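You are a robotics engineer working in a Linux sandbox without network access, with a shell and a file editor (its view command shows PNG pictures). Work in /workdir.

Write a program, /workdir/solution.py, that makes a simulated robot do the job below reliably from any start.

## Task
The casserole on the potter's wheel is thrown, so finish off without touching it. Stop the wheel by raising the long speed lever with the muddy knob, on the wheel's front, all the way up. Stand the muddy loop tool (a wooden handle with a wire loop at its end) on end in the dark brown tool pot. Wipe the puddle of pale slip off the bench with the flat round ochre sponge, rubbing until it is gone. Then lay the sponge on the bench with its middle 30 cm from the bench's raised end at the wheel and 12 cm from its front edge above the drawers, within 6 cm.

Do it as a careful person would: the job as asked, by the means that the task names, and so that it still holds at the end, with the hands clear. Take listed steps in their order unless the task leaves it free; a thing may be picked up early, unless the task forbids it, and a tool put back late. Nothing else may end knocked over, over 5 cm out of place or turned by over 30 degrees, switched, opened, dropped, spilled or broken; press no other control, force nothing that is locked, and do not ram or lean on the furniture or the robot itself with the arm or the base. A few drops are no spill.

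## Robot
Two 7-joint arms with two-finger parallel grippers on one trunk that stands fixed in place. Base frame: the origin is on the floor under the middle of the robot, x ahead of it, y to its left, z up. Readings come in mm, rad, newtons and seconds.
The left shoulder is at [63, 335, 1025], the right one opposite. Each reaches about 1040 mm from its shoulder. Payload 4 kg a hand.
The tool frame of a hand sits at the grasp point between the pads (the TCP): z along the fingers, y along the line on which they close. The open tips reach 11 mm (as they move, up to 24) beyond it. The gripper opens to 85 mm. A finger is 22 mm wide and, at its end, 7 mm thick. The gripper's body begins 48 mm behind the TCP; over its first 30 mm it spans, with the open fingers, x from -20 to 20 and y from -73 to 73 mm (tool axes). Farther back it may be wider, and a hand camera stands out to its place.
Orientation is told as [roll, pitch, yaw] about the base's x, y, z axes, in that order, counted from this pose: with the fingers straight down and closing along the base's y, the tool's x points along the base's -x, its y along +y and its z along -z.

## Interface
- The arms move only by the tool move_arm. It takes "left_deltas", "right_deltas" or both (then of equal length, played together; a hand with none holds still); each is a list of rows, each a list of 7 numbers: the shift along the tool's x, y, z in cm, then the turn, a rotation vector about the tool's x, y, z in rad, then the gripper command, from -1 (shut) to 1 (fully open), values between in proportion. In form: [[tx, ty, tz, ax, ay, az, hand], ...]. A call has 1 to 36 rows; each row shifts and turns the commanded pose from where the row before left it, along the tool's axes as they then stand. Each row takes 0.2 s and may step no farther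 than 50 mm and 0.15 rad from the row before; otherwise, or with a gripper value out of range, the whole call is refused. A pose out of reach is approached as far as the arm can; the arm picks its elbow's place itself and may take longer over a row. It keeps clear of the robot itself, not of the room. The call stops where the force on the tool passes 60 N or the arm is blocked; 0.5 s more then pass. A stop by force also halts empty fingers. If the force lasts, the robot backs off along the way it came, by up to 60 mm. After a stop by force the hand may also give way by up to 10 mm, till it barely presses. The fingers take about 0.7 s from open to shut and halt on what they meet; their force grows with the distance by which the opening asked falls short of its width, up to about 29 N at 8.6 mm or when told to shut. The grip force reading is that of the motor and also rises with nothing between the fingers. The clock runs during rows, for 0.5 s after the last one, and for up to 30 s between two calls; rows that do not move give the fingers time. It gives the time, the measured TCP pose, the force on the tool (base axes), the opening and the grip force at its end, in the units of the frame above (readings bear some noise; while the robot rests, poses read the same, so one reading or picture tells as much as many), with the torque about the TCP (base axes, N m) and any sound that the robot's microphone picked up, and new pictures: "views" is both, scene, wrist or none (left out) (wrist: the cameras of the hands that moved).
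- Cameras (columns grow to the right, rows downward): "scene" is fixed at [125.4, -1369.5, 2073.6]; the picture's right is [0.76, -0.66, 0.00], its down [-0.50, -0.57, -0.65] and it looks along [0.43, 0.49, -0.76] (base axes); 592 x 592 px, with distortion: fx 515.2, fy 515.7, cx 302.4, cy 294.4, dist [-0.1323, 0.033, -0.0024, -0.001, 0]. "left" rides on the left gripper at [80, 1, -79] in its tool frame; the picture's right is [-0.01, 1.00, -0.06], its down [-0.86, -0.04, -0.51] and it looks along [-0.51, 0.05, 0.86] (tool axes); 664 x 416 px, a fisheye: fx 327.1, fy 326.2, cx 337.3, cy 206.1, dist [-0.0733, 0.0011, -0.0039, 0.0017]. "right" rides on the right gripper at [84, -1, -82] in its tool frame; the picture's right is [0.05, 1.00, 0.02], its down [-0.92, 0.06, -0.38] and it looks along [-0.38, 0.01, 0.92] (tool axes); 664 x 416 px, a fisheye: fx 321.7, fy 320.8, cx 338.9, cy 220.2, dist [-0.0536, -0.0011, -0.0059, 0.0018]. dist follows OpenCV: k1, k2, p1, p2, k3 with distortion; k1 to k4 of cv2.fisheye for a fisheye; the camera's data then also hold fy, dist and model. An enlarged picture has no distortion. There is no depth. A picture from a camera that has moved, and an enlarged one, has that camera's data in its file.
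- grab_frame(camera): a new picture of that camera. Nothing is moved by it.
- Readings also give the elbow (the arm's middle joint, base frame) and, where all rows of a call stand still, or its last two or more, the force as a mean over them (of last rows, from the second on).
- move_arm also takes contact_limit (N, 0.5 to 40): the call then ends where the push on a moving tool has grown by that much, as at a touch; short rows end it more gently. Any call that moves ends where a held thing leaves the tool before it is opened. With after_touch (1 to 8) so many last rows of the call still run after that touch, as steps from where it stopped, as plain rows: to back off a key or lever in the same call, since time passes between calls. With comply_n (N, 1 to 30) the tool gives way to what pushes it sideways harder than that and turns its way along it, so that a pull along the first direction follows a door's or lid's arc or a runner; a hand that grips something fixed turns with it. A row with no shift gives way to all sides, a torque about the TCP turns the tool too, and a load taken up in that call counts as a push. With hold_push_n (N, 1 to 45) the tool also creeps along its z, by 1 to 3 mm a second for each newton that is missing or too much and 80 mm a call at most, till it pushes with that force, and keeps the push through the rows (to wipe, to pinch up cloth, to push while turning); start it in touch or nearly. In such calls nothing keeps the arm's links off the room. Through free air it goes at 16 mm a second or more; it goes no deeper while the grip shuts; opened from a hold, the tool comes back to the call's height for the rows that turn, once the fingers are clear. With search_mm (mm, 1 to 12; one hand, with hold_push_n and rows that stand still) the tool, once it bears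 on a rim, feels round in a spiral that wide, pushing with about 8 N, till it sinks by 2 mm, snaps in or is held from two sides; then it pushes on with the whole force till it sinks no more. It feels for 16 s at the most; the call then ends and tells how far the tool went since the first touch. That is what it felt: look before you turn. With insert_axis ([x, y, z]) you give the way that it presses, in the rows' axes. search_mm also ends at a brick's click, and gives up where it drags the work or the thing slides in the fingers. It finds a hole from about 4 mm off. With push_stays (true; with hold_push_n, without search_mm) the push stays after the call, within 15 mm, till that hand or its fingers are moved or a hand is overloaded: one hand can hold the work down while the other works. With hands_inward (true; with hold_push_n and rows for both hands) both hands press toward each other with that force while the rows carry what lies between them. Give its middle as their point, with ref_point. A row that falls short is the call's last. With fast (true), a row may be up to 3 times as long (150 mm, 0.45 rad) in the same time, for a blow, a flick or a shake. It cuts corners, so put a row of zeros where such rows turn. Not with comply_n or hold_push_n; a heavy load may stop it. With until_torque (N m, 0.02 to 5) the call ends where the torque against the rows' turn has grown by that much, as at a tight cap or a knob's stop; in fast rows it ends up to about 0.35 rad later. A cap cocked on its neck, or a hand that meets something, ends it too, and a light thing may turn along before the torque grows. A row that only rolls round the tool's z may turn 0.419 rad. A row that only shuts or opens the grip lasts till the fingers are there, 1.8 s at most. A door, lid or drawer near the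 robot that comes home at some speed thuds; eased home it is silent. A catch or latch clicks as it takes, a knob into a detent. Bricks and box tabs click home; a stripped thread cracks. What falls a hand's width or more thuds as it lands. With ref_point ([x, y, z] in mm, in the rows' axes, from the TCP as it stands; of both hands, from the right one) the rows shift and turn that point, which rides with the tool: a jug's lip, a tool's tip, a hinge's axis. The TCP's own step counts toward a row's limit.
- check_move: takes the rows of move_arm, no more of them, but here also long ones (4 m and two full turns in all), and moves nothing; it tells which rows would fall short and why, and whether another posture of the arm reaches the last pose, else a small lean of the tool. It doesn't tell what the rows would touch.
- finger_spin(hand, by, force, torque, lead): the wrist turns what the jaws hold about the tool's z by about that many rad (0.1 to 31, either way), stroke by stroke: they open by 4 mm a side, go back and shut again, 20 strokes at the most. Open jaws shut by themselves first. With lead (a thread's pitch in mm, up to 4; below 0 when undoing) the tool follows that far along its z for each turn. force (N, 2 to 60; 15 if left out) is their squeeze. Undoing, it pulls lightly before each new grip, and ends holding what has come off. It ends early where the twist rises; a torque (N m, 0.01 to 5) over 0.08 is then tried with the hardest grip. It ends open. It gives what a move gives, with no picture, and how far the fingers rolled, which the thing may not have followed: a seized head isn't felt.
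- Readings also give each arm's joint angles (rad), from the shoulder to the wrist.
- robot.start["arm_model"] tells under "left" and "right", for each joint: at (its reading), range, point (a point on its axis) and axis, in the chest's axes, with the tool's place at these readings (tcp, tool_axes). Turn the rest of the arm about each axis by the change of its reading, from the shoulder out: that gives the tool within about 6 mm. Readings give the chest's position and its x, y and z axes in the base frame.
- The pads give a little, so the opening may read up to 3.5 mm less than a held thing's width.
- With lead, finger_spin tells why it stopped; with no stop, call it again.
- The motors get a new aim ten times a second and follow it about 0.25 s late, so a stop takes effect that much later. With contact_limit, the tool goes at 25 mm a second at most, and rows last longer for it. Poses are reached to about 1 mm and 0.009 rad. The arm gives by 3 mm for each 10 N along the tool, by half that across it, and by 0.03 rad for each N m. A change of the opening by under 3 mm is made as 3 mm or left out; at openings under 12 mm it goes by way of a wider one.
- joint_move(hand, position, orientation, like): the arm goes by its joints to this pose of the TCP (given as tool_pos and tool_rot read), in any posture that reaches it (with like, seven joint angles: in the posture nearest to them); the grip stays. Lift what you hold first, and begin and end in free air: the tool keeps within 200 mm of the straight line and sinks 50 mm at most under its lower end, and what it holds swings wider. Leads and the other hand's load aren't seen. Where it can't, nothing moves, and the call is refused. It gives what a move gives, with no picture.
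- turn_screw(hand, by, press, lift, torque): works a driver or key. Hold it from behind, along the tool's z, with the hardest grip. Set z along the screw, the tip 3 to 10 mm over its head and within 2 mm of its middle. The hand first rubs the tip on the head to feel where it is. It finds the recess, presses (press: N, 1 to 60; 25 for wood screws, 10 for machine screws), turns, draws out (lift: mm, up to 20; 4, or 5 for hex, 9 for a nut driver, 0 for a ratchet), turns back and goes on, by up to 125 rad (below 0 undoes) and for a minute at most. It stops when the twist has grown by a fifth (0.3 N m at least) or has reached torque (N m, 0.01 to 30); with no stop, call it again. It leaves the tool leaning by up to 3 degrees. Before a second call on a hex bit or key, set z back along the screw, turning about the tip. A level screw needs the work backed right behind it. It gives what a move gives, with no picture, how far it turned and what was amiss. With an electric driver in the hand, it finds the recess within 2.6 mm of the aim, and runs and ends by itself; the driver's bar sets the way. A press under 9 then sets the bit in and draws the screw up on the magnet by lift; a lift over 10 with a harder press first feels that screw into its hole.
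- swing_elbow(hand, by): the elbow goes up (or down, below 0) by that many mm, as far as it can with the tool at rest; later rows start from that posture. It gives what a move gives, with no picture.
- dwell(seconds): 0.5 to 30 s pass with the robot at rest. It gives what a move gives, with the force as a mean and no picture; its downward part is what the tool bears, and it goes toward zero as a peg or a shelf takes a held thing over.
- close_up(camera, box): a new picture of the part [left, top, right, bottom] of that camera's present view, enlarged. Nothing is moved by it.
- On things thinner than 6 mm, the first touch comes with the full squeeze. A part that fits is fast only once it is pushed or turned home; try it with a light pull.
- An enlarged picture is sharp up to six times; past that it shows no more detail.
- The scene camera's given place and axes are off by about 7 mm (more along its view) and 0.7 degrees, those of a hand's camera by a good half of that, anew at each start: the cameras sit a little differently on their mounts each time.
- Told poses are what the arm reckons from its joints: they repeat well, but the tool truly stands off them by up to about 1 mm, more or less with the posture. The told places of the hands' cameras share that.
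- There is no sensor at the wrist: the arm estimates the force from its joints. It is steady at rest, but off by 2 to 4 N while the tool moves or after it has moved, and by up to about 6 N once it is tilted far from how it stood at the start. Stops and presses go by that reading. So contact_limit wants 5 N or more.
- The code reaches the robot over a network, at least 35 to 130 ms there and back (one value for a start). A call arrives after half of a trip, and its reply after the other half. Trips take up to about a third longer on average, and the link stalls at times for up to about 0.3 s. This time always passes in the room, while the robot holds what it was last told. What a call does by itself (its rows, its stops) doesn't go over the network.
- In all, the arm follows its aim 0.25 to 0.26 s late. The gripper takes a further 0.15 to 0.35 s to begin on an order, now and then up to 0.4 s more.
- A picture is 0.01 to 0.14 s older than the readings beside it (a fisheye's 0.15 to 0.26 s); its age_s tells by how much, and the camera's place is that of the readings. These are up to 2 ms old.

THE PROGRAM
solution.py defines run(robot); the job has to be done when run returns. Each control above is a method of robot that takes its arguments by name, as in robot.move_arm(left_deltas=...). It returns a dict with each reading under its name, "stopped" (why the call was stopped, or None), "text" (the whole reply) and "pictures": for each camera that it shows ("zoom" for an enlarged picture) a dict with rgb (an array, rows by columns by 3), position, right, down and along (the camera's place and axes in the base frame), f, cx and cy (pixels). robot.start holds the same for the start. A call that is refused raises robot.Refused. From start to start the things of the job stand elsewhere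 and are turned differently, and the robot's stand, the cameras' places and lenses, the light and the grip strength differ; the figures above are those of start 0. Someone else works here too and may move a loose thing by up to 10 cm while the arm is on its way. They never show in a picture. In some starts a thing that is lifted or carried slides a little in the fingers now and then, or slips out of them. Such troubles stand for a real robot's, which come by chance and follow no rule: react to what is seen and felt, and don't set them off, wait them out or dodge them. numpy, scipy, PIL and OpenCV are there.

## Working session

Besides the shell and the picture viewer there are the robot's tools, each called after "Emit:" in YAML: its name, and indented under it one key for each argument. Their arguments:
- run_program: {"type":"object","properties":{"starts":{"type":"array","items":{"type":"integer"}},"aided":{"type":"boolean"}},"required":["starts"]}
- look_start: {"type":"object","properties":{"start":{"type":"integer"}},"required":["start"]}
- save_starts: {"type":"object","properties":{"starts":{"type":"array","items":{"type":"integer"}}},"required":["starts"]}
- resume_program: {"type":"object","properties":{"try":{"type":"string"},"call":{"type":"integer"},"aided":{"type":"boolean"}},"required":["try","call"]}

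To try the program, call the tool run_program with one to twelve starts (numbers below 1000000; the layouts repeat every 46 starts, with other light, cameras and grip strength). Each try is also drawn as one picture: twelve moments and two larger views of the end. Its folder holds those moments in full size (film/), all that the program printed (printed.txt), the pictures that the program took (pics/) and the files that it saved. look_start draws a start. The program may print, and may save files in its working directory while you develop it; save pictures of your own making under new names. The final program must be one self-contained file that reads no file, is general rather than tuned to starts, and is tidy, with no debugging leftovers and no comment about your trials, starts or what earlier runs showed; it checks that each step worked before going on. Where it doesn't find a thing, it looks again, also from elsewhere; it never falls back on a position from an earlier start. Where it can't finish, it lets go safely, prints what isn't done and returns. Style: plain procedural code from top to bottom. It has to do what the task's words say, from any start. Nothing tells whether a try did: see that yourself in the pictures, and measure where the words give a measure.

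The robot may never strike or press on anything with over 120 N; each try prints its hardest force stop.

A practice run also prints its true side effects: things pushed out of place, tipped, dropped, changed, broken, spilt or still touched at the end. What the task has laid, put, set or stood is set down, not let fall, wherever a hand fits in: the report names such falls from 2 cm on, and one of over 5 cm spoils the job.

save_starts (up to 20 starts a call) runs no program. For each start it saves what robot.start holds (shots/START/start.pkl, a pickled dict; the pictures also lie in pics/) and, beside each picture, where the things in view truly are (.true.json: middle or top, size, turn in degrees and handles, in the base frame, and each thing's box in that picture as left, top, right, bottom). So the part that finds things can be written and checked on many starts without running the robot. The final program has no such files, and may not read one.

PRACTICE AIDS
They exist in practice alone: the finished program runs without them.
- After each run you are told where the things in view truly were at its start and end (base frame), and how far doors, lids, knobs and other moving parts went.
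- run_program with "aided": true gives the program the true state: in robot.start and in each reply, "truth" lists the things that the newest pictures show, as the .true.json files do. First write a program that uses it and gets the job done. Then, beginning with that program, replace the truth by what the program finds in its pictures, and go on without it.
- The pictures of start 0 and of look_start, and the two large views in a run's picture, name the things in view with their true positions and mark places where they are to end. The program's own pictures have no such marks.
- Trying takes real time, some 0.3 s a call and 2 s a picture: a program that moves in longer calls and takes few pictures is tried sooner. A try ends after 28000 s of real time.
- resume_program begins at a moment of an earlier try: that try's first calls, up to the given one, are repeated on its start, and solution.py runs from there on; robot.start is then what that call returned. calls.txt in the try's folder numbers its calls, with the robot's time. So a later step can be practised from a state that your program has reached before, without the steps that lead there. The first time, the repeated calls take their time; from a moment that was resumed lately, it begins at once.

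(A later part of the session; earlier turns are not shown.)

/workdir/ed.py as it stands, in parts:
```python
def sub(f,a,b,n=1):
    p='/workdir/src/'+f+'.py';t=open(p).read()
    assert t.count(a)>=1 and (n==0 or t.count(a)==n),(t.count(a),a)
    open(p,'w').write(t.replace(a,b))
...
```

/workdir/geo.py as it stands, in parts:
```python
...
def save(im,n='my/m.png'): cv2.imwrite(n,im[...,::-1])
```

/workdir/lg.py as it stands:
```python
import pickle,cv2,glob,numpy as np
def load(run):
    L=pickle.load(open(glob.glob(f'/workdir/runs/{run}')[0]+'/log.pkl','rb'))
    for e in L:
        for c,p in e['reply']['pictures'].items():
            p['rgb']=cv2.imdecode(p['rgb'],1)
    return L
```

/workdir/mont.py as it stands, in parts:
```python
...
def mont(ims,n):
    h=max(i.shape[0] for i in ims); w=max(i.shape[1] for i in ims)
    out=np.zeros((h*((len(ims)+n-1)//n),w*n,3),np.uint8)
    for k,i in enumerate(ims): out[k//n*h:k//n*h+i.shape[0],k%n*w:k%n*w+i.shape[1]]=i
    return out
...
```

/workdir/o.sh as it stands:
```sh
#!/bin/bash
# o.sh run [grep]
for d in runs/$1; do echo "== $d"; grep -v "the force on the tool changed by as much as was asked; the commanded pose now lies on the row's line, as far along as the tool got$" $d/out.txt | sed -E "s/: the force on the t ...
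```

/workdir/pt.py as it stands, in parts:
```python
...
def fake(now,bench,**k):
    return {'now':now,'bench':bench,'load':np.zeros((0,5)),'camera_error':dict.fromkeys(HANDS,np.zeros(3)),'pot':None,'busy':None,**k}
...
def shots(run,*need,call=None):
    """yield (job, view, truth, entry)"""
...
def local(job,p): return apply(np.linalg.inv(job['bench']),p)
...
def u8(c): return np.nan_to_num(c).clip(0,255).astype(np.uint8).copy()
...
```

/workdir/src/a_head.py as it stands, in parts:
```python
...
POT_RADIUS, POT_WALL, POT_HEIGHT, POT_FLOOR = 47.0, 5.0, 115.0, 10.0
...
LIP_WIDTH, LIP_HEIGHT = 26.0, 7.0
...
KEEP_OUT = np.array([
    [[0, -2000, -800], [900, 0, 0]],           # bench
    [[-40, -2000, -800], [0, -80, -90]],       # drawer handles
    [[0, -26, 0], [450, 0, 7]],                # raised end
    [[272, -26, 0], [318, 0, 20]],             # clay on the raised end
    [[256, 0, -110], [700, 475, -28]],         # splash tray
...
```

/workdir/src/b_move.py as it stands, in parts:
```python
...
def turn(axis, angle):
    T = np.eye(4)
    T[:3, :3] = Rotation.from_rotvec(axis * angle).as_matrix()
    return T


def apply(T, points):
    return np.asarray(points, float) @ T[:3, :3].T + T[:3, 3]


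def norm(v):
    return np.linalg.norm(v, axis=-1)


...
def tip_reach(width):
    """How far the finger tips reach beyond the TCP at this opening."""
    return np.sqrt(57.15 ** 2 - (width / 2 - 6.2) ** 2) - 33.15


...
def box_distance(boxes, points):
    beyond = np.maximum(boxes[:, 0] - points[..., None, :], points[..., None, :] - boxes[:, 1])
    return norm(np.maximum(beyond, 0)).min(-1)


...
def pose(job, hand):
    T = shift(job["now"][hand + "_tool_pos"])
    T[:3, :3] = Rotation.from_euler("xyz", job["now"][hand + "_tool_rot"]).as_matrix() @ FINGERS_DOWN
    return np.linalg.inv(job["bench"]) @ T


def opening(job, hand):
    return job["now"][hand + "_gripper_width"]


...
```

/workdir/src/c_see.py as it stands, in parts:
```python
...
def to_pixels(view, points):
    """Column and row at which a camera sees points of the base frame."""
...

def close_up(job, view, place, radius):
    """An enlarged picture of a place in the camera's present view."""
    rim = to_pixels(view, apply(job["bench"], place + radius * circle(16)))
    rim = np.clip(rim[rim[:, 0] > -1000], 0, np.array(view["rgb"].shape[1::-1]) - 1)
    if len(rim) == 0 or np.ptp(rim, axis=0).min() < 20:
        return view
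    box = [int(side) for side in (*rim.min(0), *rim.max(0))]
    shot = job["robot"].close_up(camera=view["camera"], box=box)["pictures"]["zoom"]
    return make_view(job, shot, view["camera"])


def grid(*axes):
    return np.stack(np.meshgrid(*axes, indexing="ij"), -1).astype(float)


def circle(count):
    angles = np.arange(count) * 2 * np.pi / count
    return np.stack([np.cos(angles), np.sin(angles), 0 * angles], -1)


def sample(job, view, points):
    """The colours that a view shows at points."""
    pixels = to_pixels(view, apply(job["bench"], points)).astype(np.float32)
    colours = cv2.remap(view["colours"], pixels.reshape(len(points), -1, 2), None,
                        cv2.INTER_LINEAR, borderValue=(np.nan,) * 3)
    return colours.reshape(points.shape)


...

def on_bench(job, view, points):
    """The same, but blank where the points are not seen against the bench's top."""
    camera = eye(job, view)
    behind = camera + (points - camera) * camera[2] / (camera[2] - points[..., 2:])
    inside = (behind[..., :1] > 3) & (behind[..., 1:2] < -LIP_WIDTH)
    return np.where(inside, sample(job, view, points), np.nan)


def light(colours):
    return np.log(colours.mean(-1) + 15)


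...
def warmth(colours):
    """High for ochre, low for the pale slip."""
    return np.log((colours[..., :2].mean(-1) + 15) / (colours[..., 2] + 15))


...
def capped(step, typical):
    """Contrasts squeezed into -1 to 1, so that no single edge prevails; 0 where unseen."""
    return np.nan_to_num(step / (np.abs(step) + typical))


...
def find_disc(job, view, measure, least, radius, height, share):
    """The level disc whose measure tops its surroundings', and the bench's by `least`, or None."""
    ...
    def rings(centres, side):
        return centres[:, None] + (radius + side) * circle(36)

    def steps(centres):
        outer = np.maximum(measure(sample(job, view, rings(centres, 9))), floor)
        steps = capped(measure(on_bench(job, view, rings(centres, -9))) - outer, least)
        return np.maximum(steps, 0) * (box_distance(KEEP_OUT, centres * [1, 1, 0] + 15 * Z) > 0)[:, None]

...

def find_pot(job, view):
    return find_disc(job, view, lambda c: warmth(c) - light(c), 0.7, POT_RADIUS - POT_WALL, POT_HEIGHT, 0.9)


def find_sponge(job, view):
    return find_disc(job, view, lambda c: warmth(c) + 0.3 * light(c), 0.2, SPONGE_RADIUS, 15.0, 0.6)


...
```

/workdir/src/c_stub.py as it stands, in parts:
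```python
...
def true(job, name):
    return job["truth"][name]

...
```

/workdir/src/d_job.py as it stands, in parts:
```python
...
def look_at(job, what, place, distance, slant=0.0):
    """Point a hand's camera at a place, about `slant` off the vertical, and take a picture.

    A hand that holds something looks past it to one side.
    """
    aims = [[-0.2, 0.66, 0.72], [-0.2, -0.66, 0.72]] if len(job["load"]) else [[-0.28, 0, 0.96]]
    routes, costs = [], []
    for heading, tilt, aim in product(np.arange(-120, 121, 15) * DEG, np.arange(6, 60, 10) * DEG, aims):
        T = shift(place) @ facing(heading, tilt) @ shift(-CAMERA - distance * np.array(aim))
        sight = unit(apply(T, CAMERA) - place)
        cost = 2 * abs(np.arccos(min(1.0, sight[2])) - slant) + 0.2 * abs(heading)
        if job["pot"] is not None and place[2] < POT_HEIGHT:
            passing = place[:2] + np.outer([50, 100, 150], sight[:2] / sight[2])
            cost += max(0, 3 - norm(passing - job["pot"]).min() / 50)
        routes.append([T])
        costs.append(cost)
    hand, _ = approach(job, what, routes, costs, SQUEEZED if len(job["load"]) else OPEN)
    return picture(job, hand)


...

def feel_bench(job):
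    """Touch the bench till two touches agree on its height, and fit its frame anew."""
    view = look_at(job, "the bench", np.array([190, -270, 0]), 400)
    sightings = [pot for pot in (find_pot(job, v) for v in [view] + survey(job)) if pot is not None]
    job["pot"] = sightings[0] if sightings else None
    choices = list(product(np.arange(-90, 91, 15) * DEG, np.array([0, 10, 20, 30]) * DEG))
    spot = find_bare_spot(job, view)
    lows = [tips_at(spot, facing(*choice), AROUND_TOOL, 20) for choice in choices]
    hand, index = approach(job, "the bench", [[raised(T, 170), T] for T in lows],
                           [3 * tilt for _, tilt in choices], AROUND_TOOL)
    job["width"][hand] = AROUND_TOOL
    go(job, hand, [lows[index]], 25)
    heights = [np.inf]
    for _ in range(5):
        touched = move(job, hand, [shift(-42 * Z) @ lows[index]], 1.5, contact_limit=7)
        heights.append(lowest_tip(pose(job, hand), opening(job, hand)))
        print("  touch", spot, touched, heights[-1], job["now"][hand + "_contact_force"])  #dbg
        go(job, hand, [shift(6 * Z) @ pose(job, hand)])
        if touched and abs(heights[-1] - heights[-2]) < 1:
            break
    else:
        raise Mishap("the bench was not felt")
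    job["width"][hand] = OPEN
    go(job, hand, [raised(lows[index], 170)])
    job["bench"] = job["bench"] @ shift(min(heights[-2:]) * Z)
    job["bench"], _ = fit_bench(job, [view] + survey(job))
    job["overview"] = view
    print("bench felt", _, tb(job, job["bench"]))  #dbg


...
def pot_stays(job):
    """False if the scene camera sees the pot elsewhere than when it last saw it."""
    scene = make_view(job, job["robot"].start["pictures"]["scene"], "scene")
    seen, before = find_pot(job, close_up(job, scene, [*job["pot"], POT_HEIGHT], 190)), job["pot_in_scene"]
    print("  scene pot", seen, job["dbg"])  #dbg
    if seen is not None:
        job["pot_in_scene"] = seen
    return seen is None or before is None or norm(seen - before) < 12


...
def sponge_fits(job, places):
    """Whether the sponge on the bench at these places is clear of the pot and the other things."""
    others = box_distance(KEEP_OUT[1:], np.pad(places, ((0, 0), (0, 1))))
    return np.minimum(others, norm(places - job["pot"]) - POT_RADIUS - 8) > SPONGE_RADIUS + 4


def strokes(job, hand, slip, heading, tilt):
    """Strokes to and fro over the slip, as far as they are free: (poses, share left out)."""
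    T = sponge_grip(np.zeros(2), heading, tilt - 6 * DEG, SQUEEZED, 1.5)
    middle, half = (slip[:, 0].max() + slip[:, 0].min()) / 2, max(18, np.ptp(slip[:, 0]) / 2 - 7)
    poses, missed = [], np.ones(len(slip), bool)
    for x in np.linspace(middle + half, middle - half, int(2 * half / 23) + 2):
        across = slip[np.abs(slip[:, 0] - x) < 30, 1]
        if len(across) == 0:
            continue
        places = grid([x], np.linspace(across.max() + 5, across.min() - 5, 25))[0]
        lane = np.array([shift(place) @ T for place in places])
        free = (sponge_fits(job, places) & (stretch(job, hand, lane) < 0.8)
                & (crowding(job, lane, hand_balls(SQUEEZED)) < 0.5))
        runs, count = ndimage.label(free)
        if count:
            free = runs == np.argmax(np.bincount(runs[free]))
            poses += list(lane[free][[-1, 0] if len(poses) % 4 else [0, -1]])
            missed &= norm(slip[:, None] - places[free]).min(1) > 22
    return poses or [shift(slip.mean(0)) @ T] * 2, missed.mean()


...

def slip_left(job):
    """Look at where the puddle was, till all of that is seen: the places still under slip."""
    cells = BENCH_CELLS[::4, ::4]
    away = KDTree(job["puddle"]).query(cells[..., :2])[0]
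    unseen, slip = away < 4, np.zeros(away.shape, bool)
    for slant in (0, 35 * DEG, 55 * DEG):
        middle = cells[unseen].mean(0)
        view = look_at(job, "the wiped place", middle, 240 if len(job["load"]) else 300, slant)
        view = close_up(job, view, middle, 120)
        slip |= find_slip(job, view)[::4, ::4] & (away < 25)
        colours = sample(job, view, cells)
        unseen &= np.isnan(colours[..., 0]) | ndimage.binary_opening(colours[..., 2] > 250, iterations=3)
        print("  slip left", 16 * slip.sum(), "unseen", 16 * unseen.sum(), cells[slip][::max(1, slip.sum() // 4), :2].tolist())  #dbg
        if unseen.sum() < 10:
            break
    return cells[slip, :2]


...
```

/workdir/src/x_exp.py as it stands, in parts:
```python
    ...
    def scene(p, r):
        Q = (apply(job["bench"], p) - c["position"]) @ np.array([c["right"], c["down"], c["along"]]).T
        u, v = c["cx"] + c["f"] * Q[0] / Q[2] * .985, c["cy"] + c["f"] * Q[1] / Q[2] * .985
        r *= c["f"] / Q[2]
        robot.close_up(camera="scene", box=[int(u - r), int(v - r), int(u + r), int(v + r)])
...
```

View /workdir/my/a.png

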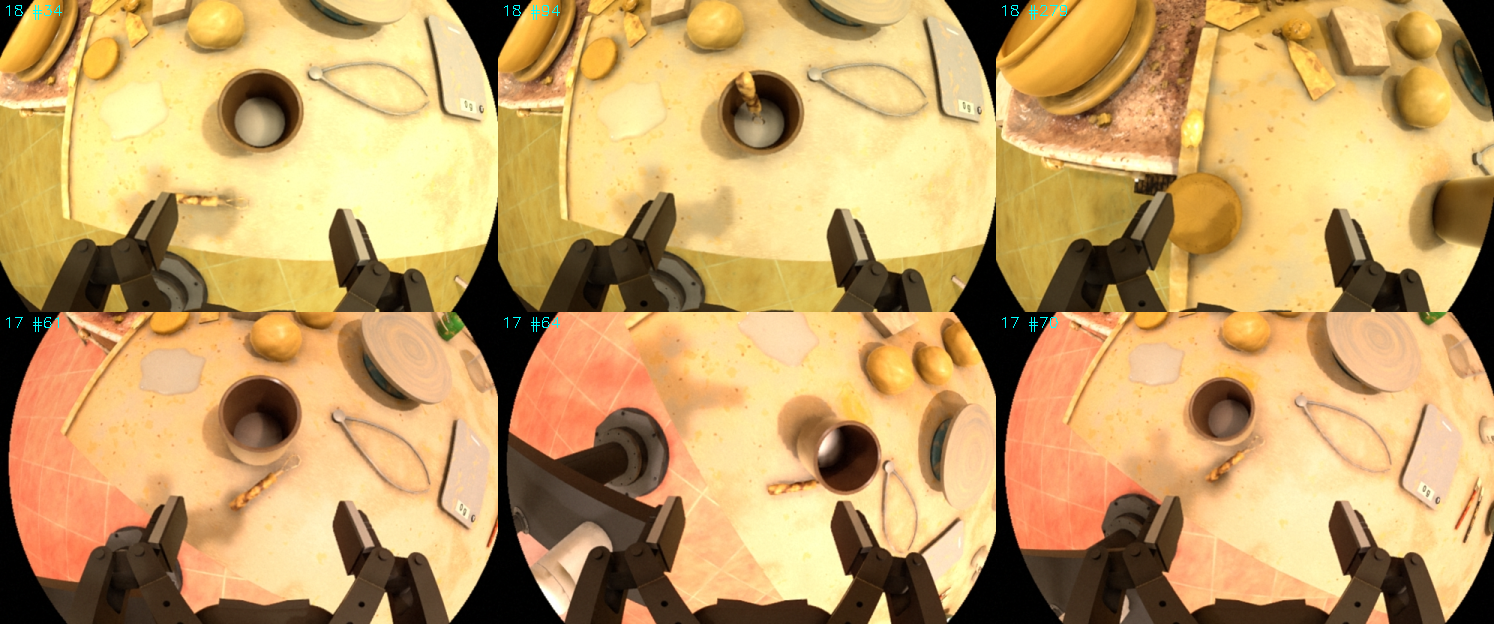

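```bash
cd /workdir && for s in 0 2 24; do ./o.sh 012_start$s "sponge grip|rub |slip left|laid|tool grip|in pot \[|cpu"; done; python - <<'E'
from pt import *
ims=[]
for s in (18,17,4,0,2,24):
    for job,view,tr,e in list(shots(f'012_start{s}','slip_left',call='close_up'))[:2]:
        c=u8(sample(job,view,grid(np.arange(140,320,.7),np.arange(-270,-50,.7),[0])[:,:,0]))
        cv2.putText(c,f"{s} #{e['n']}",(3,15),0,.5,(0,0,255)); ims.append(c)
save(mont(ims,4),'my/a.png')
E
```

```text
== runs/012_start0
tool grip right 20 [24. 0.]
in pot [0. 180. 30.] 3 0.5 HELD [1.8 0.9 -1.4] tilt 84
sponge grip right [20. 12.] 0.0 [327.2 -83.7] [46 49] ERR [0.6 1.7]
rub 20.0 0.0 12 SPG [22.4 0.7 13.2] tilt None f 4.0
 slip left 160 unseen 0 [[235.0, -104.0], [235.0, -96.0], [239.0, -104.0], [239.0, -96.0], [243.0, -104.0]]
rub -20.0 0.0 6 SPG [23.2 1.1 13.8] tilt None f 4.0
 slip left 0 unseen 0 []
laid [122.8 -299.3] [39 45] ERR [-0.2 -0.2]
 slip left 0 unseen 0 []
cpu 26.2 calls 122 sim 226.6
== runs/012_start2
tool grip right 6 [0. -6.]
in pot [0. 180. 30.] 34 1.37 HELD [1. 0. -0.4] tilt 77
sponge grip right [40. 18.] 0.0 [329.5 -84. ] [59 64] ERR [0.4 0.8]
rub 50.0 0.0 12 SPG [23.4 1.1 13.1] tilt None f 4.4
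 slip left 0 unseen 0 []
laid [122.5 -300. ] [61 64] ERR [-2.2 0.7]
 slip left 0 unseen 0 []
cpu 26.1 calls 113 sim 219.3
== runs/012_start24
tool grip right 5 [0. 0.]
in pot [-45. 180. 30.] 178 1.37 HELD [-0.9 1.3 -0.5] tilt 77
sponge grip right [10. 12.] 0.0 [329.9 -83.3] [62 64] ERR [1.6 0.9]
rub 0.0 0.0 12 SPG [23.2 -0.5 11.5] tilt None f 4.3
 slip left 112 unseen 0 [[235.0, -96.0], [235.0, -92.0], [239.0, -100.0], [239.0, -96.0], [239.0, -92.0], [243.0, -100.0], [243.0, -96.0]]
rub -20.0 0.0 6 SPG [23.9 -0.3 13.1] tilt None f 4.9
 slip left 0 unseen 0 []
laid [122.8 -300.3] [58 63] ERR [-1.4 0.1]
 slip left 0 unseen 0 []
cpu 27.5 calls 122 sim 234.5
```

View /workdir/my/a.png

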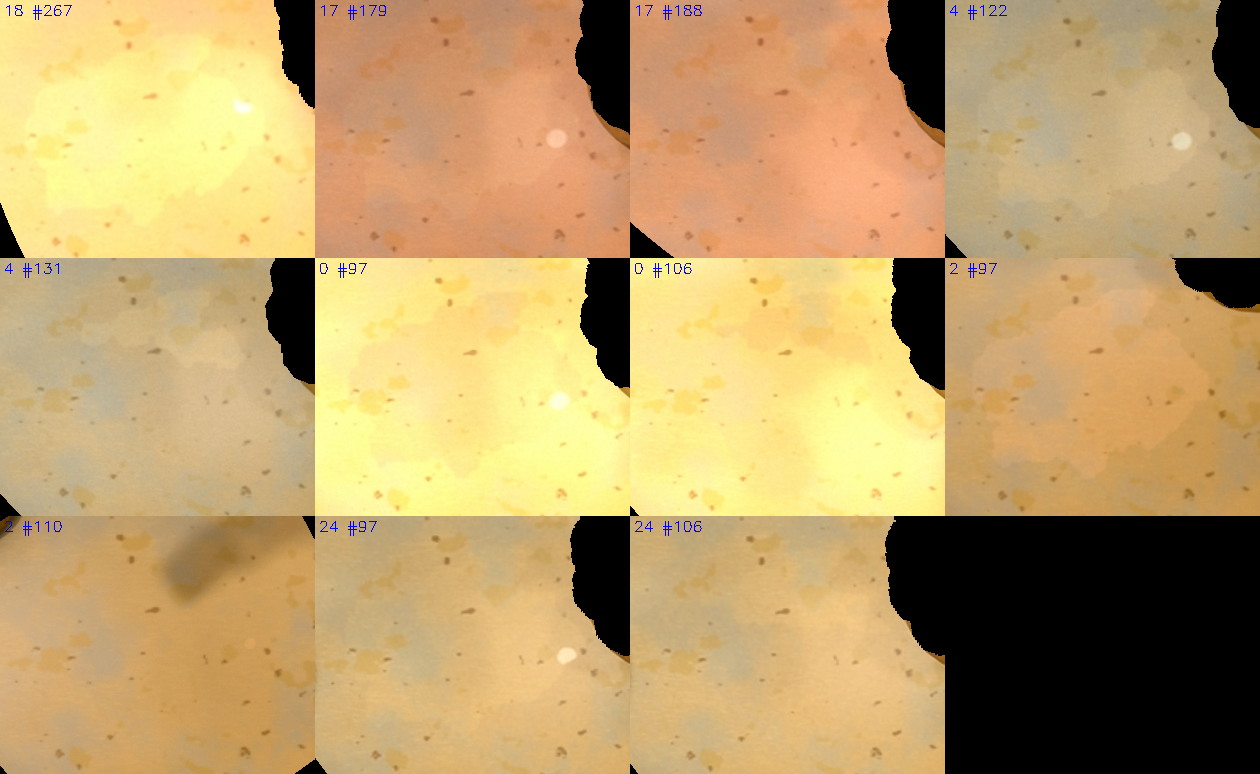

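```bash
cd /workdir && ls runs | tr '\n' ' '; ls runs/003* runs/012_start18 | head -30; cat src/x_exp.py | head -50; python - <<'E'
import json,glob
for s in (0,18):
    T=json.load(open(glob.glob(f'/workdir/shots/{s}/pics/*scene.true.json')[0]))
    T=T if isinstance(T,list) else T.get('things',T)
    print([t for t in T if 'round sponge' in t['name']])
E
grep -h "sponge grip" runs/01[0-2]*/out.txt | cut -c1-50
```

```text
002_start1 004_start1 005_start7 006_start3 007_start7 008_start1 008_start17 008_start18 008_start24 008_start3 008_start30 008_start5 008_start9 009_start18 009_start24 009_start5 010_start1 010_start12 010_start17 010_start18 010_start24 010_start27 010_start3 010_start30 010_start5 010_start9 011_start17 011_start30 012_start0 012_start17 012_start18 012_start2 012_start24 012_start4 runs/012_start18:
calls.txt
film
film.png
log.pkl
out.txt
pics
printed.txt
solution.py
def run(robot):
    job = {"robot": robot, "now": robot.start, "bench": np.eye(4), "busy": None, "pot": None,
           "pot_filled": False, "width": dict.fromkeys(HANDS, OPEN), "load": np.zeros((0, 5))}
    locate_bench(job)
    key = tuple(int(v) for v in true(job, "pottery bench")["top"][:2])
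    least, off, depth, shut, pitch = PARS[key]
    print(PARS[key])
    global SQUEEZED
    SQUEEZED = shut
    job["pot"] = find_pot(job, None); job["pot_filled"] = True
    sponge = find_sponge(job, None); puddle = find_puddle(job, None)
    headings, tilts = np.arange(-120, 121, 10) * DEG, np.arange(least, 61, 6) * DEG
    choices = list(product(headings, tilts))
    def at(place, heading, tilt, width, height, back=0):
        return tips_at(place - (off + back) * np.array([np.cos(heading), np.sin(heading)]), facing(heading, tilt), width, height)
    grips = [at(sponge, *choice, OPEN, depth) for choice in choices]
    hand, index = approach(job, "the sponge", [[raised(T, 120), T] for T in grips], [3 * t + .5 * abs(h) for h, t in choices], OPEN)
    heading, tilt = choices[index]
    print("sponge", hand, heading / DEG, tilt / DEG)
    move(job, hand, [at(sponge, heading, tilt, OPEN, 32, 14)], step=20)
    picture(job, hand)
    sponge = find_sponge(job, None)
    print(move(job, hand, [at(sponge, heading, tilt, OPEN, 32, 14), at(sponge, heading, tilt, OPEN, depth, 12), at(sponge, heading, tilt, OPEN, depth)], step=7))
    ease_fingers(job, hand, shut)
    picture(job, hand); report_sponge(job, hand)
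    print(move(job, hand, [at(sponge, heading, tilt, shut, 25)], step=10))
    picture(job, hand); report_sponge(job, hand)
    wt = tilt - pitch * DEG
    heading = np.clip(heading, -30 * DEG, 30 * DEG)
    path = []
    for k, x in enumerate(np.linspace(272, 180, 5)):
        path += [at(np.array([x, y]), heading, wt, shut, 1.5) for y in ((-105, -228) if k % 2 == 0 else (-228, -105))]
    print(move(job, hand, [shift(25 * Z) @ path[0], path[0]], step=15), job["now"][hand + "_contact_force"])
    print(move(job, hand, path[:5], step=18), job["now"][hand + "_contact_force"])
    c = robot.start["pictures"]["scene"]
    def scene(p, r):
        Q = (apply(job["bench"], p) - c["position"]) @ np.array([c["right"], c["down"], c["along"]]).T
        u, v = c["cx"] + c["f"] * Q[0] / Q[2] * .985, c["cy"] + c["f"] * Q[1] / Q[2] * .985
        r *= c["f"] / Q[2]
        robot.close_up(camera="scene", box=[int(u - r), int(v - r), int(u + r), int(v + r)])
    scene([226, -120, 10], 110)
    print(move(job, hand, path[5:], step=18), job["now"][hand + "_contact_force"])
    picture(job, hand); report_sponge(job, hand)
    print(move(job, hand, [shift(22 * Z) @ path[-1], at(np.array([105, -220]), heading, tilt, shut, 25), at(SPONGE_GOAL - [15, 0], heading, tilt, shut, 25)], step=20))
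    picture(job, hand); report_sponge(job, hand)
    print(move(job, hand, [at(SPONGE_GOAL - [15, 0], heading, tilt, shut, depth)], step=10))
    ease_fingers(job, hand, OPEN)
    move(job, hand, [at(SPONGE_GOAL - [15, 0], heading, tilt, OPEN, depth + 2, 15), at(SPONGE_GOAL - [15, 0], heading, tilt, OPEN, 35, 20)], step=6)
    picture(job, hand); report_sponge(job, hand)
    move(job, hand, [raised(pose(job, hand), 180)])
[{'name': 'muddy round sponge', 'centre': [816.0, -180.0, 725.0], 'corners': [[853.0, -159.0, 718.0], [794.0, -143.0, 718.0], [779.0, -202.0, 718.0], [837.0, -217.0, 718.0]], 'top_z': 738.0, 'box': [219, 241, 244, 260]}]
[{'name': 'muddy round sponge', 'centre': [960.0, -28.0, 725.0], 'corners': [[996.0, -4.0, 718.0], [936.0, 8.0, 718.0], [924.0, -51.0, 718.0], [984.0, -63.0, 718.0]], 'top_z': 738.0, 'box': [210, 265, 235, 283]}]
sponge grip right [20. 12.] 0.0 [328.9 -84.7] (arr
sponge grip right [20. 12.] 0.0 [327.2 -83.7] [46 
sponge grip right [20. 12.] 0.0 [327.9 -83. ] [59 
sponge grip right [20. 54.] 0.0 None [0 0] ERR [1.
sponge grip right [40. 18.] 0.0 [329.5 -84. ] [59 
sponge grip right [10. 12.] 0.0 [329.9 -83.3] [62 
sponge grip right [20. 12.] 0.0 [327.9 -81. ] [49 ls: cannot access 'runs/003*': No such file or directory
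```

```bash
cd /workdir && for d in runs/009*; do echo == $d; grep -v "^ *#" $d/printed.txt | cut -c1-220 | head -24; done; python - <<'E'
import json,glob,numpy as np
out=[]
for s in range(34):
    T=json.load(open(glob.glob(f'/workdir/shots/{s}/pics/*scene.true.json')[0]))
    T=T if isinstance(T,list) else T.get('things',T)
    c=[t for t in T if 'round sponge' in t['name']]
    if c: c=c[0]['centre']; out.append((round(min(np.hypot(c[0]-63,c[1]-y) for y in(335,-335))),s))
print(sorted(out))
E
```

```text
== runs/009_start18

== runs/009_start24

== runs/009_start5

[(568, 1), (597, 29), (623, 15), (624, 6), (628, 25), (639, 28), (641, 16), (644, 3), (657, 17), (670, 21), (671, 24), (684, 26), (686, 20), (721, 31), (722, 32), (727, 7), (734, 14), (747, 4), (754, 2), (767, 12), (767, 30), (769, 0), (771, 33), (789, 8), (801, 23), (802, 13), (815, 9), (817, 5), (832, 19), (849, 11), (858, 22), (911, 27), (919, 10), (948, 18)]
```

```bash
cd /workdir && for d in runs/009*; do echo == $d; ls $d | tr '\n' ' '; cat $d/out.txt 2>/dev/null | grep -v "^ *#" | cut -c1-200 | head -20; done; python - <<'E'
from pt import *
for run,a,b in (('012_start18',252,275),('012_start4',106,120)):
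  L=load(run)
  for n in range(a,b):
    e=L[n]; r=e['reply']
    if e['call']!='move_arm': continue
    job=fake(r,e['bench']); T=pose(job,'right'); q=[q for q in r['truth'] if q['name']=='muddy round sponge']
    if not q: continue
    q=q[0]; c=local(job,q['corners']); tip=apply(T,[0,0,tip_reach(opening(job,'right'))-8])
    hd=np.arctan2(T[0,1],-T[1,1]); R=turn(Z,-hd)
    print(n,apply(R,local(job,q['centre'])-tip*[1,1,0]).round(),apply(R,c-tip*[1,1,0]).round().astype(int).tolist(),round(q['top_z']-job['bench'][2,3]),r['right_gripper_force'])
E
```

```text
== runs/009_start18
calls.txt film film.png log.pkl out.txt pics printed.txt solution.py sponge right 20.0 54.0
== try 0 60 13 18
None [1.0, -0.1, 7.0]
18.9 5.0 [0.8, -1.1, 5.2]
stopped in row 4 (right hand): the held thing left the tool; the commanded pose is now the measured one
  sponge [329. -90.  12.] in hand [-44.1   9.7  49.6] z [np.float64(5.0), np.float64(5.0), np.float64(5.0), np.float64(5.0)] 25.0 17.0 0.0 [1.5, 0.4, 0.1] tips 55.2
None [-0.3, 0.3, 5.4]
  sponge [ 330. -105.   12.] in hand [-47.5  22.3  41. ] z [np.float64(5.0), np.float64(5.0), np.float64(5.0), np.float64(5.0)] 25.0 59.2 0.1 [0.7, -0.1, -0.3] tips 55.8
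== try 0 60 9 25
None [0.2, -1.0, 7.5]
26.6 4.8 [-0.1, -0.8, 7.3]
stopped in row 4 (right hand): the held thing left the tool; the commanded pose is now the measured one
  sponge [327. -91.  12.] in hand [-42.9   6.3  46.2] z [np.float64(5.0), np.float64(5.0), np.float64(5.0), np.float64(5.0)] 25.0 24.4 0.0 [1.0, -0.7, 0.8] tips 52.4
None [-0.7, -1.0, 6.6]
  sponge [329. -97.  12.] in hand [-43.5  15.5  41. ] z [np.float64(5.0), np.float64(5.0), np.float64(5.0), np.float64(5.0)] 25.0 59.2 0.1 [0.8, -1.4, 1.2] tips 52.6
== try 22 85 10 40
None [1.3, 0.8, 0.2]
38.9 5.1 [0.5, 0.0, 1.3]
None
  sponge [319. -85.  43.] in hand [-23.8  -0.7  48. ] z [np.float64(25.0), np.float64(33.0), np.float64(42.0), np.float64(41.0)] 82.0 40.7 2.5 [1.6, 0.0, -0.2] tips 69.9
== runs/009_start24
calls.txt film film.png log.pkl out.txt pics printed.txt solution.py sponge right -10.0 0.0
== try 0 60 13 18
None [-0.6, 0.2, 5.3]
18.5 5.4 [-0.4, 0.1, 7.8]
stopped in row 4 (right hand): the held thing left the tool; the commanded pose is now the measured one
  sponge [337. -77.  11.] in hand [ 9.4 -8.2 67.2] z [np.float64(4.0), np.float64(4.0), np.float64(4.0), np.float64(4.0)] 24.0 17.0 0.1 [1.5, 0.4, -1.9] tips 54.3
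None [-0.8, 1.5, 7.3]
  sponge [339. -68.  11.] in hand [  8.8 -14.6  68. ] z [np.float64(4.0), np.float64(4.0), np.float64(4.0), np.float64(4.0)] 24.0 59.9 0.0 [1.2, 1.0, -1.6] tips 60.1
== try 0 60 9 25
None [-0.2, 0.2, 8.3]
24.4 7.2 [-1.7, -1.0, 9.8]
stopped in row 4 (right hand): the held thing left the tool; the commanded pose is now the measured one
  sponge [331. -69.  11.] in hand [  3.7 -14.8  73.5] z [np.float64(4.0), np.float64(4.0), np.float64(4.0), np.float64(4.0)] 25.0 25.5 0.1 [1.7, 1.7, -1.3] tips 60.8
None [-0.4, 0.2, 9.2]
  sponge [332. -75.  11.] in hand [ 4.5 -8.9 64.5] z [np.float64(4.0), np.float64(4.0), np.float64(4.0), np.float64(4.0)] 24.0 59.9 0.0 [1.5, -0.2, -0.6] tips 56.7
== try 22 85 10 40
None [1.3, 0.4, -1.1]
39.2 6.2 [1.2, 0.8, 0.5]
None
  sponge [327. -84.  55.] in hand [22.2  1.1 36.8] z [np.float64(48.0), np.float64(55.0), np.float64(50.0), np.float64(58.0)] 73.0 38.5 2.9 [0.4, 1.1, -2.0] tips 69.2
== runs/009_start5
calls.txt film film.png log.pkl out.txt pics printed.txt solution.py sponge left -59.99999999999999 24.0
== try 0 60 13 18
None [-1.0, -0.2, 8.4]
19.6 4.8 [-1.3, 0.1, 9.2]
stopped in row 4 (left hand): the held thing left the tool; the commanded pose is now the measured one
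  sponge [339. -74.  11.] in hand [-21.5 -12.4  67.2] z [np.float64(5.0), np.float64(5.0), np.float64(5.0), np.float64(5.0)] 25.0 17.6 0.0 [-0.7, -0.4, 3.2] tips 55.9
None [-0.5, -0.6, 9.0]
  sponge [349. -65.  11.] in hand [-26.6 -26.3  62.2] z [np.float64(4.0), np.float64(5.0), np.float64(5.0), np.float64(5.0)] 25.0 60.0 0.0 [-0.8, 0.3, 1.3] tips 58.1
== try 0 60 9 25
None [-1.5, 0.6, 10.0]
26.4 5.4 [-1.5, 0.7, 11.8]
stopped in row 4 (left hand): the held thing left the tool; the commanded pose is now the measured one
  sponge [336. -73.  11.] in hand [-23.   -7.5  65.7] z [np.float64(5.0), np.float64(5.0), np.float64(5.0), np.float64(5.0)] 25.0 24.4 0.2 [-0.1, -0.6, 2.0] tips 55.4
None [-0.8, 0.1, 9.4]
  sponge [340. -66.  11.] in hand [-26.3 -17.1  58.9] z [np.float64(4.0), np.float64(5.0), np.float64(4.0), np.float64(5.0)] 25.0 59.6 0.1 [1.2, 0.3, 3.3] tips 54.9
== try 22 85 10 40
None [-0.7, -0.1, 3.4]
42.0 5.4 [-0.7, -1.2, 5.2]
None
  sponge [331. -85.  64.] in hand [18.5 -0.3 39.3] z [np.float64(61.0), np.float64(57.0), np.float64(61.0), np.float64(66.0)] 81.0 40.8 2.4 [0.0, -0.2, 2.4] tips 68.9
253 [18. -1. 10.] [[61, 5, 3], [12, 42, 3], [-25, -6, 3], [24, -43, 3]] 23 0.1
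254 [19. -0. 10.] [[64, -9, 9], [37, 38, 11], [-24, 7, 10], [20, -37, 5]] 24 5.2
256 [20. -0. 36.] [[62, -16, 34], [38, 38, 40], [-17, 19, 30], [21, -38, 37]] 52 3.4
257 [20.  1. 34.] [[61, -15, 29], [37, 38, 36], [-21, 15, 24], [20, -38, 36]] 51 3.7
258 [19.  0.  9.] [[61, -15, 4], [37, 38, 9], [-23, 8, 10], [20, -37, 3]] 24 5.6
259 [19. -2. 10.] [[63, 11, 10], [24, 36, 7], [-22, -12, 12], [40, -38, 11]] 25 5.0
260 [19. -1. 10.] [[62, 10, 10], [23, 37, 7], [-22, -11, 15], [40, -37, 10]] 27 5.5
261 [19. -1. 10.] [[63, 10, 10], [23, 37, 7], [-22, -12, 14], [40, -38, 11]] 26 5.2
262 [19.  0. 31.] [[62, 13, 25], [9, 34, 32], [-24, -5, 26], [33, -38, 32]] 48 4.3
264 [13.  0. 32.] [[54, 5, 21], [22, 40, 26], [-29, -6, 41], [26, -39, 27]] 55 4.2
268 [19.  0. 31.] [[62, -8, 22], [29, 41, 28], [-23, 7, 35], [19, -39, 32]] 49 3.2
269 [19.  0.  9.] [[62, 13, 10], [9, 33, 3], [-23, -12, 12], [40, -37, 10]] 24 4.8
270 [21. -3.  9.] [[64, 10, 10], [25, 36, 6], [-21, -13, 12], [37, -41, 6]] 25 4.7
271 [22.  0. 27.] [[63, 11, 15], [28, 41, 26], [-21, -6, 27], [24, -42, 26]] 45 3.2
273 [ 38. -23.  16.] [[75, 0, 13], [16, 14, 16], [-2, -39, 13], [56, -63, 9]] 34 0.1
107 [22.  0. 11.] [[50, -33, 4], [53, 28, 4], [-7, 32, 5], [-11, -28, 4]] 25 0.2
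108 [23. -1. 18.] [[66, 11, 22], [-5, 24, 24], [-20, -11, 22], [44, -37, 15]] 36 4.2
110 [23. -1. 49.] [[66, 12, 53], [-5, 24, 54], [-20, -11, 53], [44, -37, 45]] 67 4.2
111 [24. -1. 46.] [[67, 11, 45], [-3, 24, 54], [-17, -15, 47], [44, -37, 40]] 66 4.4
112 [24. -1. 15.] [[67, 11, 15], [-3, 24, 23], [-19, -11, 23], [44, -37, 10]] 35 4.4
113 [23. -1. 14.] [[67, 10, 15], [-4, 24, 21], [-19, -12, 20], [44, -38, 10]] 32 5.3
114 [23. -1. 14.] [[66, 12, 16], [-4, 24, 20], [-18, -12, 20], [44, -36, 9]] 33 3.7
115 [24. -1. 15.] [[67, 12, 16], [-3, 24, 21], [-18, -12, 20], [45, -36, 10]] 33 4.3
116 [24. -1. 14.] [[66, 10, 15], [-3, 24, 20], [-19, -11, 19], [44, -38, 10]] 32 4.4
117 [24. -1. 47.] [[67, 11, 46], [-3, 24, 56], [-16, -15, 49], [44, -37, 41]] 67 4.3
119 [23. -1. 70.] [[64, 17, 71], [-5, 24, 74], [-19, -11, 71], [44, -37, 68]] 87 3.8
```

```bash
cd /workdir && cat build.sh ed.py && python - <<'E'
from ed import *
c='src/c_see.py'; d='src/d_job.py'
sub(c,'''def find_pot(job, view):
    return find_disc(job, view, lambda c: warmth(c) - light(c), 0.7, POT_RADIUS - POT_WALL, POT_HEIGHT, 0.9)
''','''def find_pot(job, view, share=0.6):
    return find_disc(job, view, lambda c: warmth(c) - light(c), 0.7, POT_RADIUS - POT_WALL, POT_HEIGHT, share)
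''')
sub(d,'''    seen, before = find_pot(job, close_up(job, scene, [*job["pot"], POT_HEIGHT], 190)), job["pot_in_scene"]
''','''    scene = close_up(job, scene, [*job["pot"], POT_HEIGHT], 190)
    seen, before = find_pot(job, scene, share=0.9), job["pot_in_scene"]
''')
sub(c,'''def on_bench(job, view, points):''','''def on_bench(job, view, points, end=-LIP_WIDTH):''')
sub(c,'''(behind[..., 1:2] < -LIP_WIDTH)''','''(behind[..., 1:2] < end)''')
sub(c,'''        outer = np.maximum(measure(sample(job, view, rings(centres, 9))), floor)
        steps = capped(measure(on_bench(job, view, rings(centres, -9))) - outer, least)
''','''        inner, outer = (measure(on_bench(job, view, rings(centres, side), 0)) for side in (-9, 9))
        steps = capped(inner - np.fmax(outer, floor), least)
''')
sub(d,'''        routes.append([T])
        costs.append(cost)
''','''        if len(job["load"]):
            held = apply(T, job["load"][:, :3].mean(0, keepdims=True))
            cost += held[0, 2] / 60 + 1.5 * (not sponge_fits(job, held[:, :2])[0])
        routes.append([T])
        costs.append(cost)
''')
sub(d,'''    others = box_distance(KEEP_OUT[1:], np.pad(places, ((0, 0), (0, 1))))
''','''    others = np.minimum(box_distance(KEEP_OUT[1:], np.pad(places, ((0, 0), (0, 1)))), places[:, 0])
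''')
sub(d,"across.max() + 5, across.min() - 5","across.max() + 16, across.min() - 16")
E
cat t2.py; python - <<'E'
from pt import *
for job,view,tr,e in shots('012_start18','seek','wipe_and_lay'):
    if 276<e['n']<300: print(e['n'],find_sponge(job,view),job['dbg'],local(job,tr['muddy round sponge']['centre']))
E
```

```text
#!/bin/bash
# build.sh [final]
cd /workdir
python - "$@" <<'P'
import sys
final=len(sys.argv)>1
parts=['a_head','b_move','c_see','d_job']+([] if final else ['z_debug'])
t='\n\n'.join(open(f'src/{p}.py').read() for p in parts)
if final: t=''.join(l for l in t.splitlines(True) if not l.rstrip().endswith('#dbg'))
open('solution.py','w').write(t)
P
def sub(f,a,b,n=1):
    p='/workdir/src/'+f+'.py';t=open(p).read()
    assert t.count(a)>=1 and (n==0 or t.count(a)==n),(t.count(a),a)
    open(p,'w').write(t.replace(a,b))
def between(f,a,b,new):
    p='/workdir/src/'+f+'.py';t=open(p).read()
    i=t.index(a);j=t.index(b,i+1) if b else len(t)
    open(p,'w').write(t[:i]+new+t[j:])
from pt import *
import sys
np.set_printoptions(precision=2)
for run in R8+R10:
  out={'p':[], 's':[]}
  for job,view,tr,e in shots(run,call='grab_frame'):
    if not ('look_at' in e['stack'] or 'locate_bench' in e['stack']): continue
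    for k,f,name in (('p',find_pot,'brown tool pot'),('s',find_sponge,'muddy round sponge')):
        r=f(job,view); t=local(job,tr[name]['centre'])[:2]; b,q=job['dbg']
        out[k].append('%s%.0f(%d,%d)'%('' if r is not None else '~',norm(b[:2]-t),q[2]*100,q[3]*100) if r is not None or norm(b[:2]-t)<20 else '-')
  print(run[1:3],run[9:],'POT',' '.join(out['p']),' | SPG',' '.join(out['s']))
279 None [0 0] [202.6 -33.1  18. ]
282 None [0 0] [202.6 -33.1  18. ]
285 None [0 0] [202.6 -33.1  18. ]
288 None [0 0] [202.6 -33.1  18. ]
291 None [0 0] [202.6 -33.1  18. ]
294 None [0 0] [202.6 -33.1  18. ]
297 None [0 0] [202.6 -33.1  18. ]Traceback (most recent call last):
  File "<stdin>", line 3, in <module>
  File "/workdir/ed.py", line 2, in sub
    p='/workdir/src/'+f+'.py';t=open(p).read()
                                ~~~~^^^
FileNotFoundError: [Errno 2] No such file or directory: '/workdir/src/src/c_see.py.py'
```

```bash
cd /workdir && python - <<'E'
from ed import *
c='c_see'; d='d_job'
sub(c,'''def find_pot(job, view):
    return find_disc(job, view, lambda c: warmth(c) - light(c), 0.7, POT_RADIUS - POT_WALL, POT_HEIGHT, 0.9)
''','''def find_pot(job, view, share=0.6):
    return find_disc(job, view, lambda c: warmth(c) - light(c), 0.7, POT_RADIUS - POT_WALL, POT_HEIGHT, share)
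''')
sub(d,'''    seen, before = find_pot(job, close_up(job, scene, [*job["pot"], POT_HEIGHT], 190)), job["pot_in_scene"]
''','''    scene = close_up(job, scene, [*job["pot"], POT_HEIGHT], 190)
    seen, before = find_pot(job, scene, share=0.9), job["pot_in_scene"]
''')
sub(c,'''def on_bench(job, view, points):''','''def on_bench(job, view, points, end=-LIP_WIDTH):''')
sub(c,'''(behind[..., 1:2] < -LIP_WIDTH)''','''(behind[..., 1:2] < end)''')
sub(c,'''        outer = np.maximum(measure(sample(job, view, rings(centres, 9))), floor)
        steps = capped(measure(on_bench(job, view, rings(centres, -9))) - outer, least)
''','''        inner, outer = (measure(on_bench(job, view, rings(centres, side), 0)) for side in (-9, 9))
        steps = capped(inner - np.fmax(outer, floor), least)
''')
sub(d,'''        routes.append([T])
        costs.append(cost)
''','''        if len(job["load"]):
            held = apply(T, job["load"][:, :3].mean(0, keepdims=True))
            cost += held[0, 2] / 60 + 1.5 * (not sponge_fits(job, held[:, :2])[0])
        routes.append([T])
        costs.append(cost)
''')
sub(d,'''    others = box_distance(KEEP_OUT[1:], np.pad(places, ((0, 0), (0, 1))))
''','''    others = np.minimum(box_distance(KEEP_OUT[1:], np.pad(places, ((0, 0), (0, 1)))), places[:, 0])
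''')
sub(d,"across.max() + 5, across.min() - 5","across.max() + 16, across.min() - 16")
E
cat > t2.py <<'E'
from pt import *
import sys
from multiprocessing import Pool
def one(run):
  out={'p':[], 's':[]}
  for job,view,tr,e in shots(run,call='grab_frame'):
    if not ('look_at' in e['stack'] or 'locate_bench' in e['stack']) or len(job['load']): continue
    for k,f,name in (('p',find_pot,'brown tool pot'),('s',find_sponge,'muddy round sponge')):
        r=f(job,view); t=local(job,tr[name]['centre'])[:2]
        out[k].append('-' if r is None else '%.0f'%norm(r-t)+('#%d'%e['n'] if norm(r-t)>9 else ''))
  return ' '.join([run[1:3],run[9:],'POT',*out['p'][:75],' | SPG',*out['s'][:75]])
runs=[r[5:] for g in sys.argv[1:] for r in sorted(glob.glob('runs/'+g))]
print('\n'.join(Pool(4).map(one,runs)))
E
nproc; time python t2.py '01*' '008*'
```

```text
2
10 1 POT - 5 -  | SPG 14#3 3 1
10 12 POT - 7 2  | SPG - 10#4 6
10 17 POT - - 2  | SPG - 6 3
10 18 POT - 3 3  | SPG - - 2
10 24 POT 175#3 2 1  | SPG 2 4 5
10 27 POT - 5 1  | SPG - - 4
10 3 POT - 3 2  | SPG 4 8 -
10 30 POT - 6 1  | SPG - 11#4 3
10 5 POT - - -  | SPG - 9 3
10 9 POT - - 6  | SPG - - 9
11 17 POT - - 4 0 0 1 1 0 1 1 - 1 0 - 1 - 1 0 1 1 3 2 - 1 0 - 2 0 - - 0 0 - - 0 2 33#188 0 0 - - 0 2 - 1 1 0 - - 0 - - -  | SPG - 7 5 5 - - - - - 5 5 3 6 3 - 9 15#119 - - 4 7 - 6 13#143 5 5 2 7 - 6 14#167 4 5 2 - - 5 14#191 5 5 1 7 - 6 - - - 5 3 6 4 5 -
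11 30 POT - 11#6 6 2 - 1 1 1 1 1 2 - 1  | SPG - 14#6 4 1 6 0 2 4 2 4 2 2 4
12 0 POT - 6 5 2 1 2 2 3 41#77 3 3  | SPG - 6 2 2 4 - 2 2 2 3 5
12 17 POT - - 3 0 0 1 3 1 - 3 2 1 1 0 - 3 - 0 - 0 3 1 3 - 3  | SPG - 7 4 5 - - 11#61 - 4 - 4 10#76 13#79 - 6 - - 5 5 9#123 5 2 0 1 2
12 18 POT - 10#6 3 2 3 2 4 3 3 5 2 5 3 3 1 3 2 6 3 4 5 2 6 2 2 2 4 1 6 3 3 6 2 6 2 2 2 3 2 6 3 - 4 3 2 2 2 2 4 3 3 6 2 4 2 2 5 2 7 2 85#236 4 3 4 - - 3 6 3 6 5 2 - 3 6  | SPG - - 4 5 - 5 1 4 6 3 6 4 7 - 5 - 6 1 5 6 3 5 4 9 5 6 - 5 1 5 6 3 5 4 8 5 5 - 5 1 4 1 4 4 8 4 5 3 1 6 5 3 5 6 10#217 6 - 7 2 4 1 3 3 0 2 1 7 2 11#288 1 9#294 12#297 1 5 4
12 2 POT - 2 5 2 - - 1 3 - 1 2  | SPG 5 - 3 - - - - 0 1 1 2
12 24 POT 175#4 4 3 1 - - 1 4 30#77 - 2  | SPG 5 2 - 3 - - 4 1 2 1 4
12 4 POT - 14#6 8 3 1 - 2 - 1 1 2 - 1  | SPG - 17#6 - 4 - - 4 - 3 1 0 2 4
08 1 POT - 5 - 3 3 3  | SPG 14#3 3 - - 2 -
08 17 POT - - 3 5 - 140#62  | SPG - 6 - - 1 -
08 18 POT - 3 3 2 5 236#63  | SPG - - - 6 2 -
08 24 POT 176#3 2 2 2 - 1  | SPG 1 4 - - 1 113#63
08 3 POT - 3 2 3 2 -  | SPG 5 9#4 - - 1 -
08 30 POT - 6 2 2 2 1  | SPG - 12#4 - 1 3 -
08 5 POT - - 2 1 1 237#63  | SPG - 7 3 5 1 -
08 9 POT - - - 1 3 -  | SPG - - - 5 5 -
real	1m1.669s
user	1m30.294s
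sys	0m12.644s
```

```bash
cd /workdir && python - <<'E'
from pt import *
ims=[]
for run,n in (('012_start0',77),('012_start24',77),('012_start24',4),('011_start17',188),('012_start18',236),('008_start17',62),('008_start18',63),('008_start5',63),('010_start5',None)):
    for job,view,tr,e in shots(run,call='grab_frame'):
        if e['n']==n or (n is None and 'feel_bench' in e['stack']):
            r=find_pot(job,view); im=view['rgb'].copy()
            if r is not None:
              for p in to_pixels(view,apply(job['bench'],[*r,115]+42*circle(36))): cv2.circle(im,(int(p[0]),int(p[1])),1,(0,255,0),-1)
            im=cv2.resize(im,None,fx=.7,fy=.7,interpolation=cv2.INTER_AREA); cv2.putText(im,f"{run} #{e['n']}",(3,15),0,.5,(0,255,255)); ims.append(im); break
save(mont(ims,3),'my/a.png')
E
```

```text
(no output)
```

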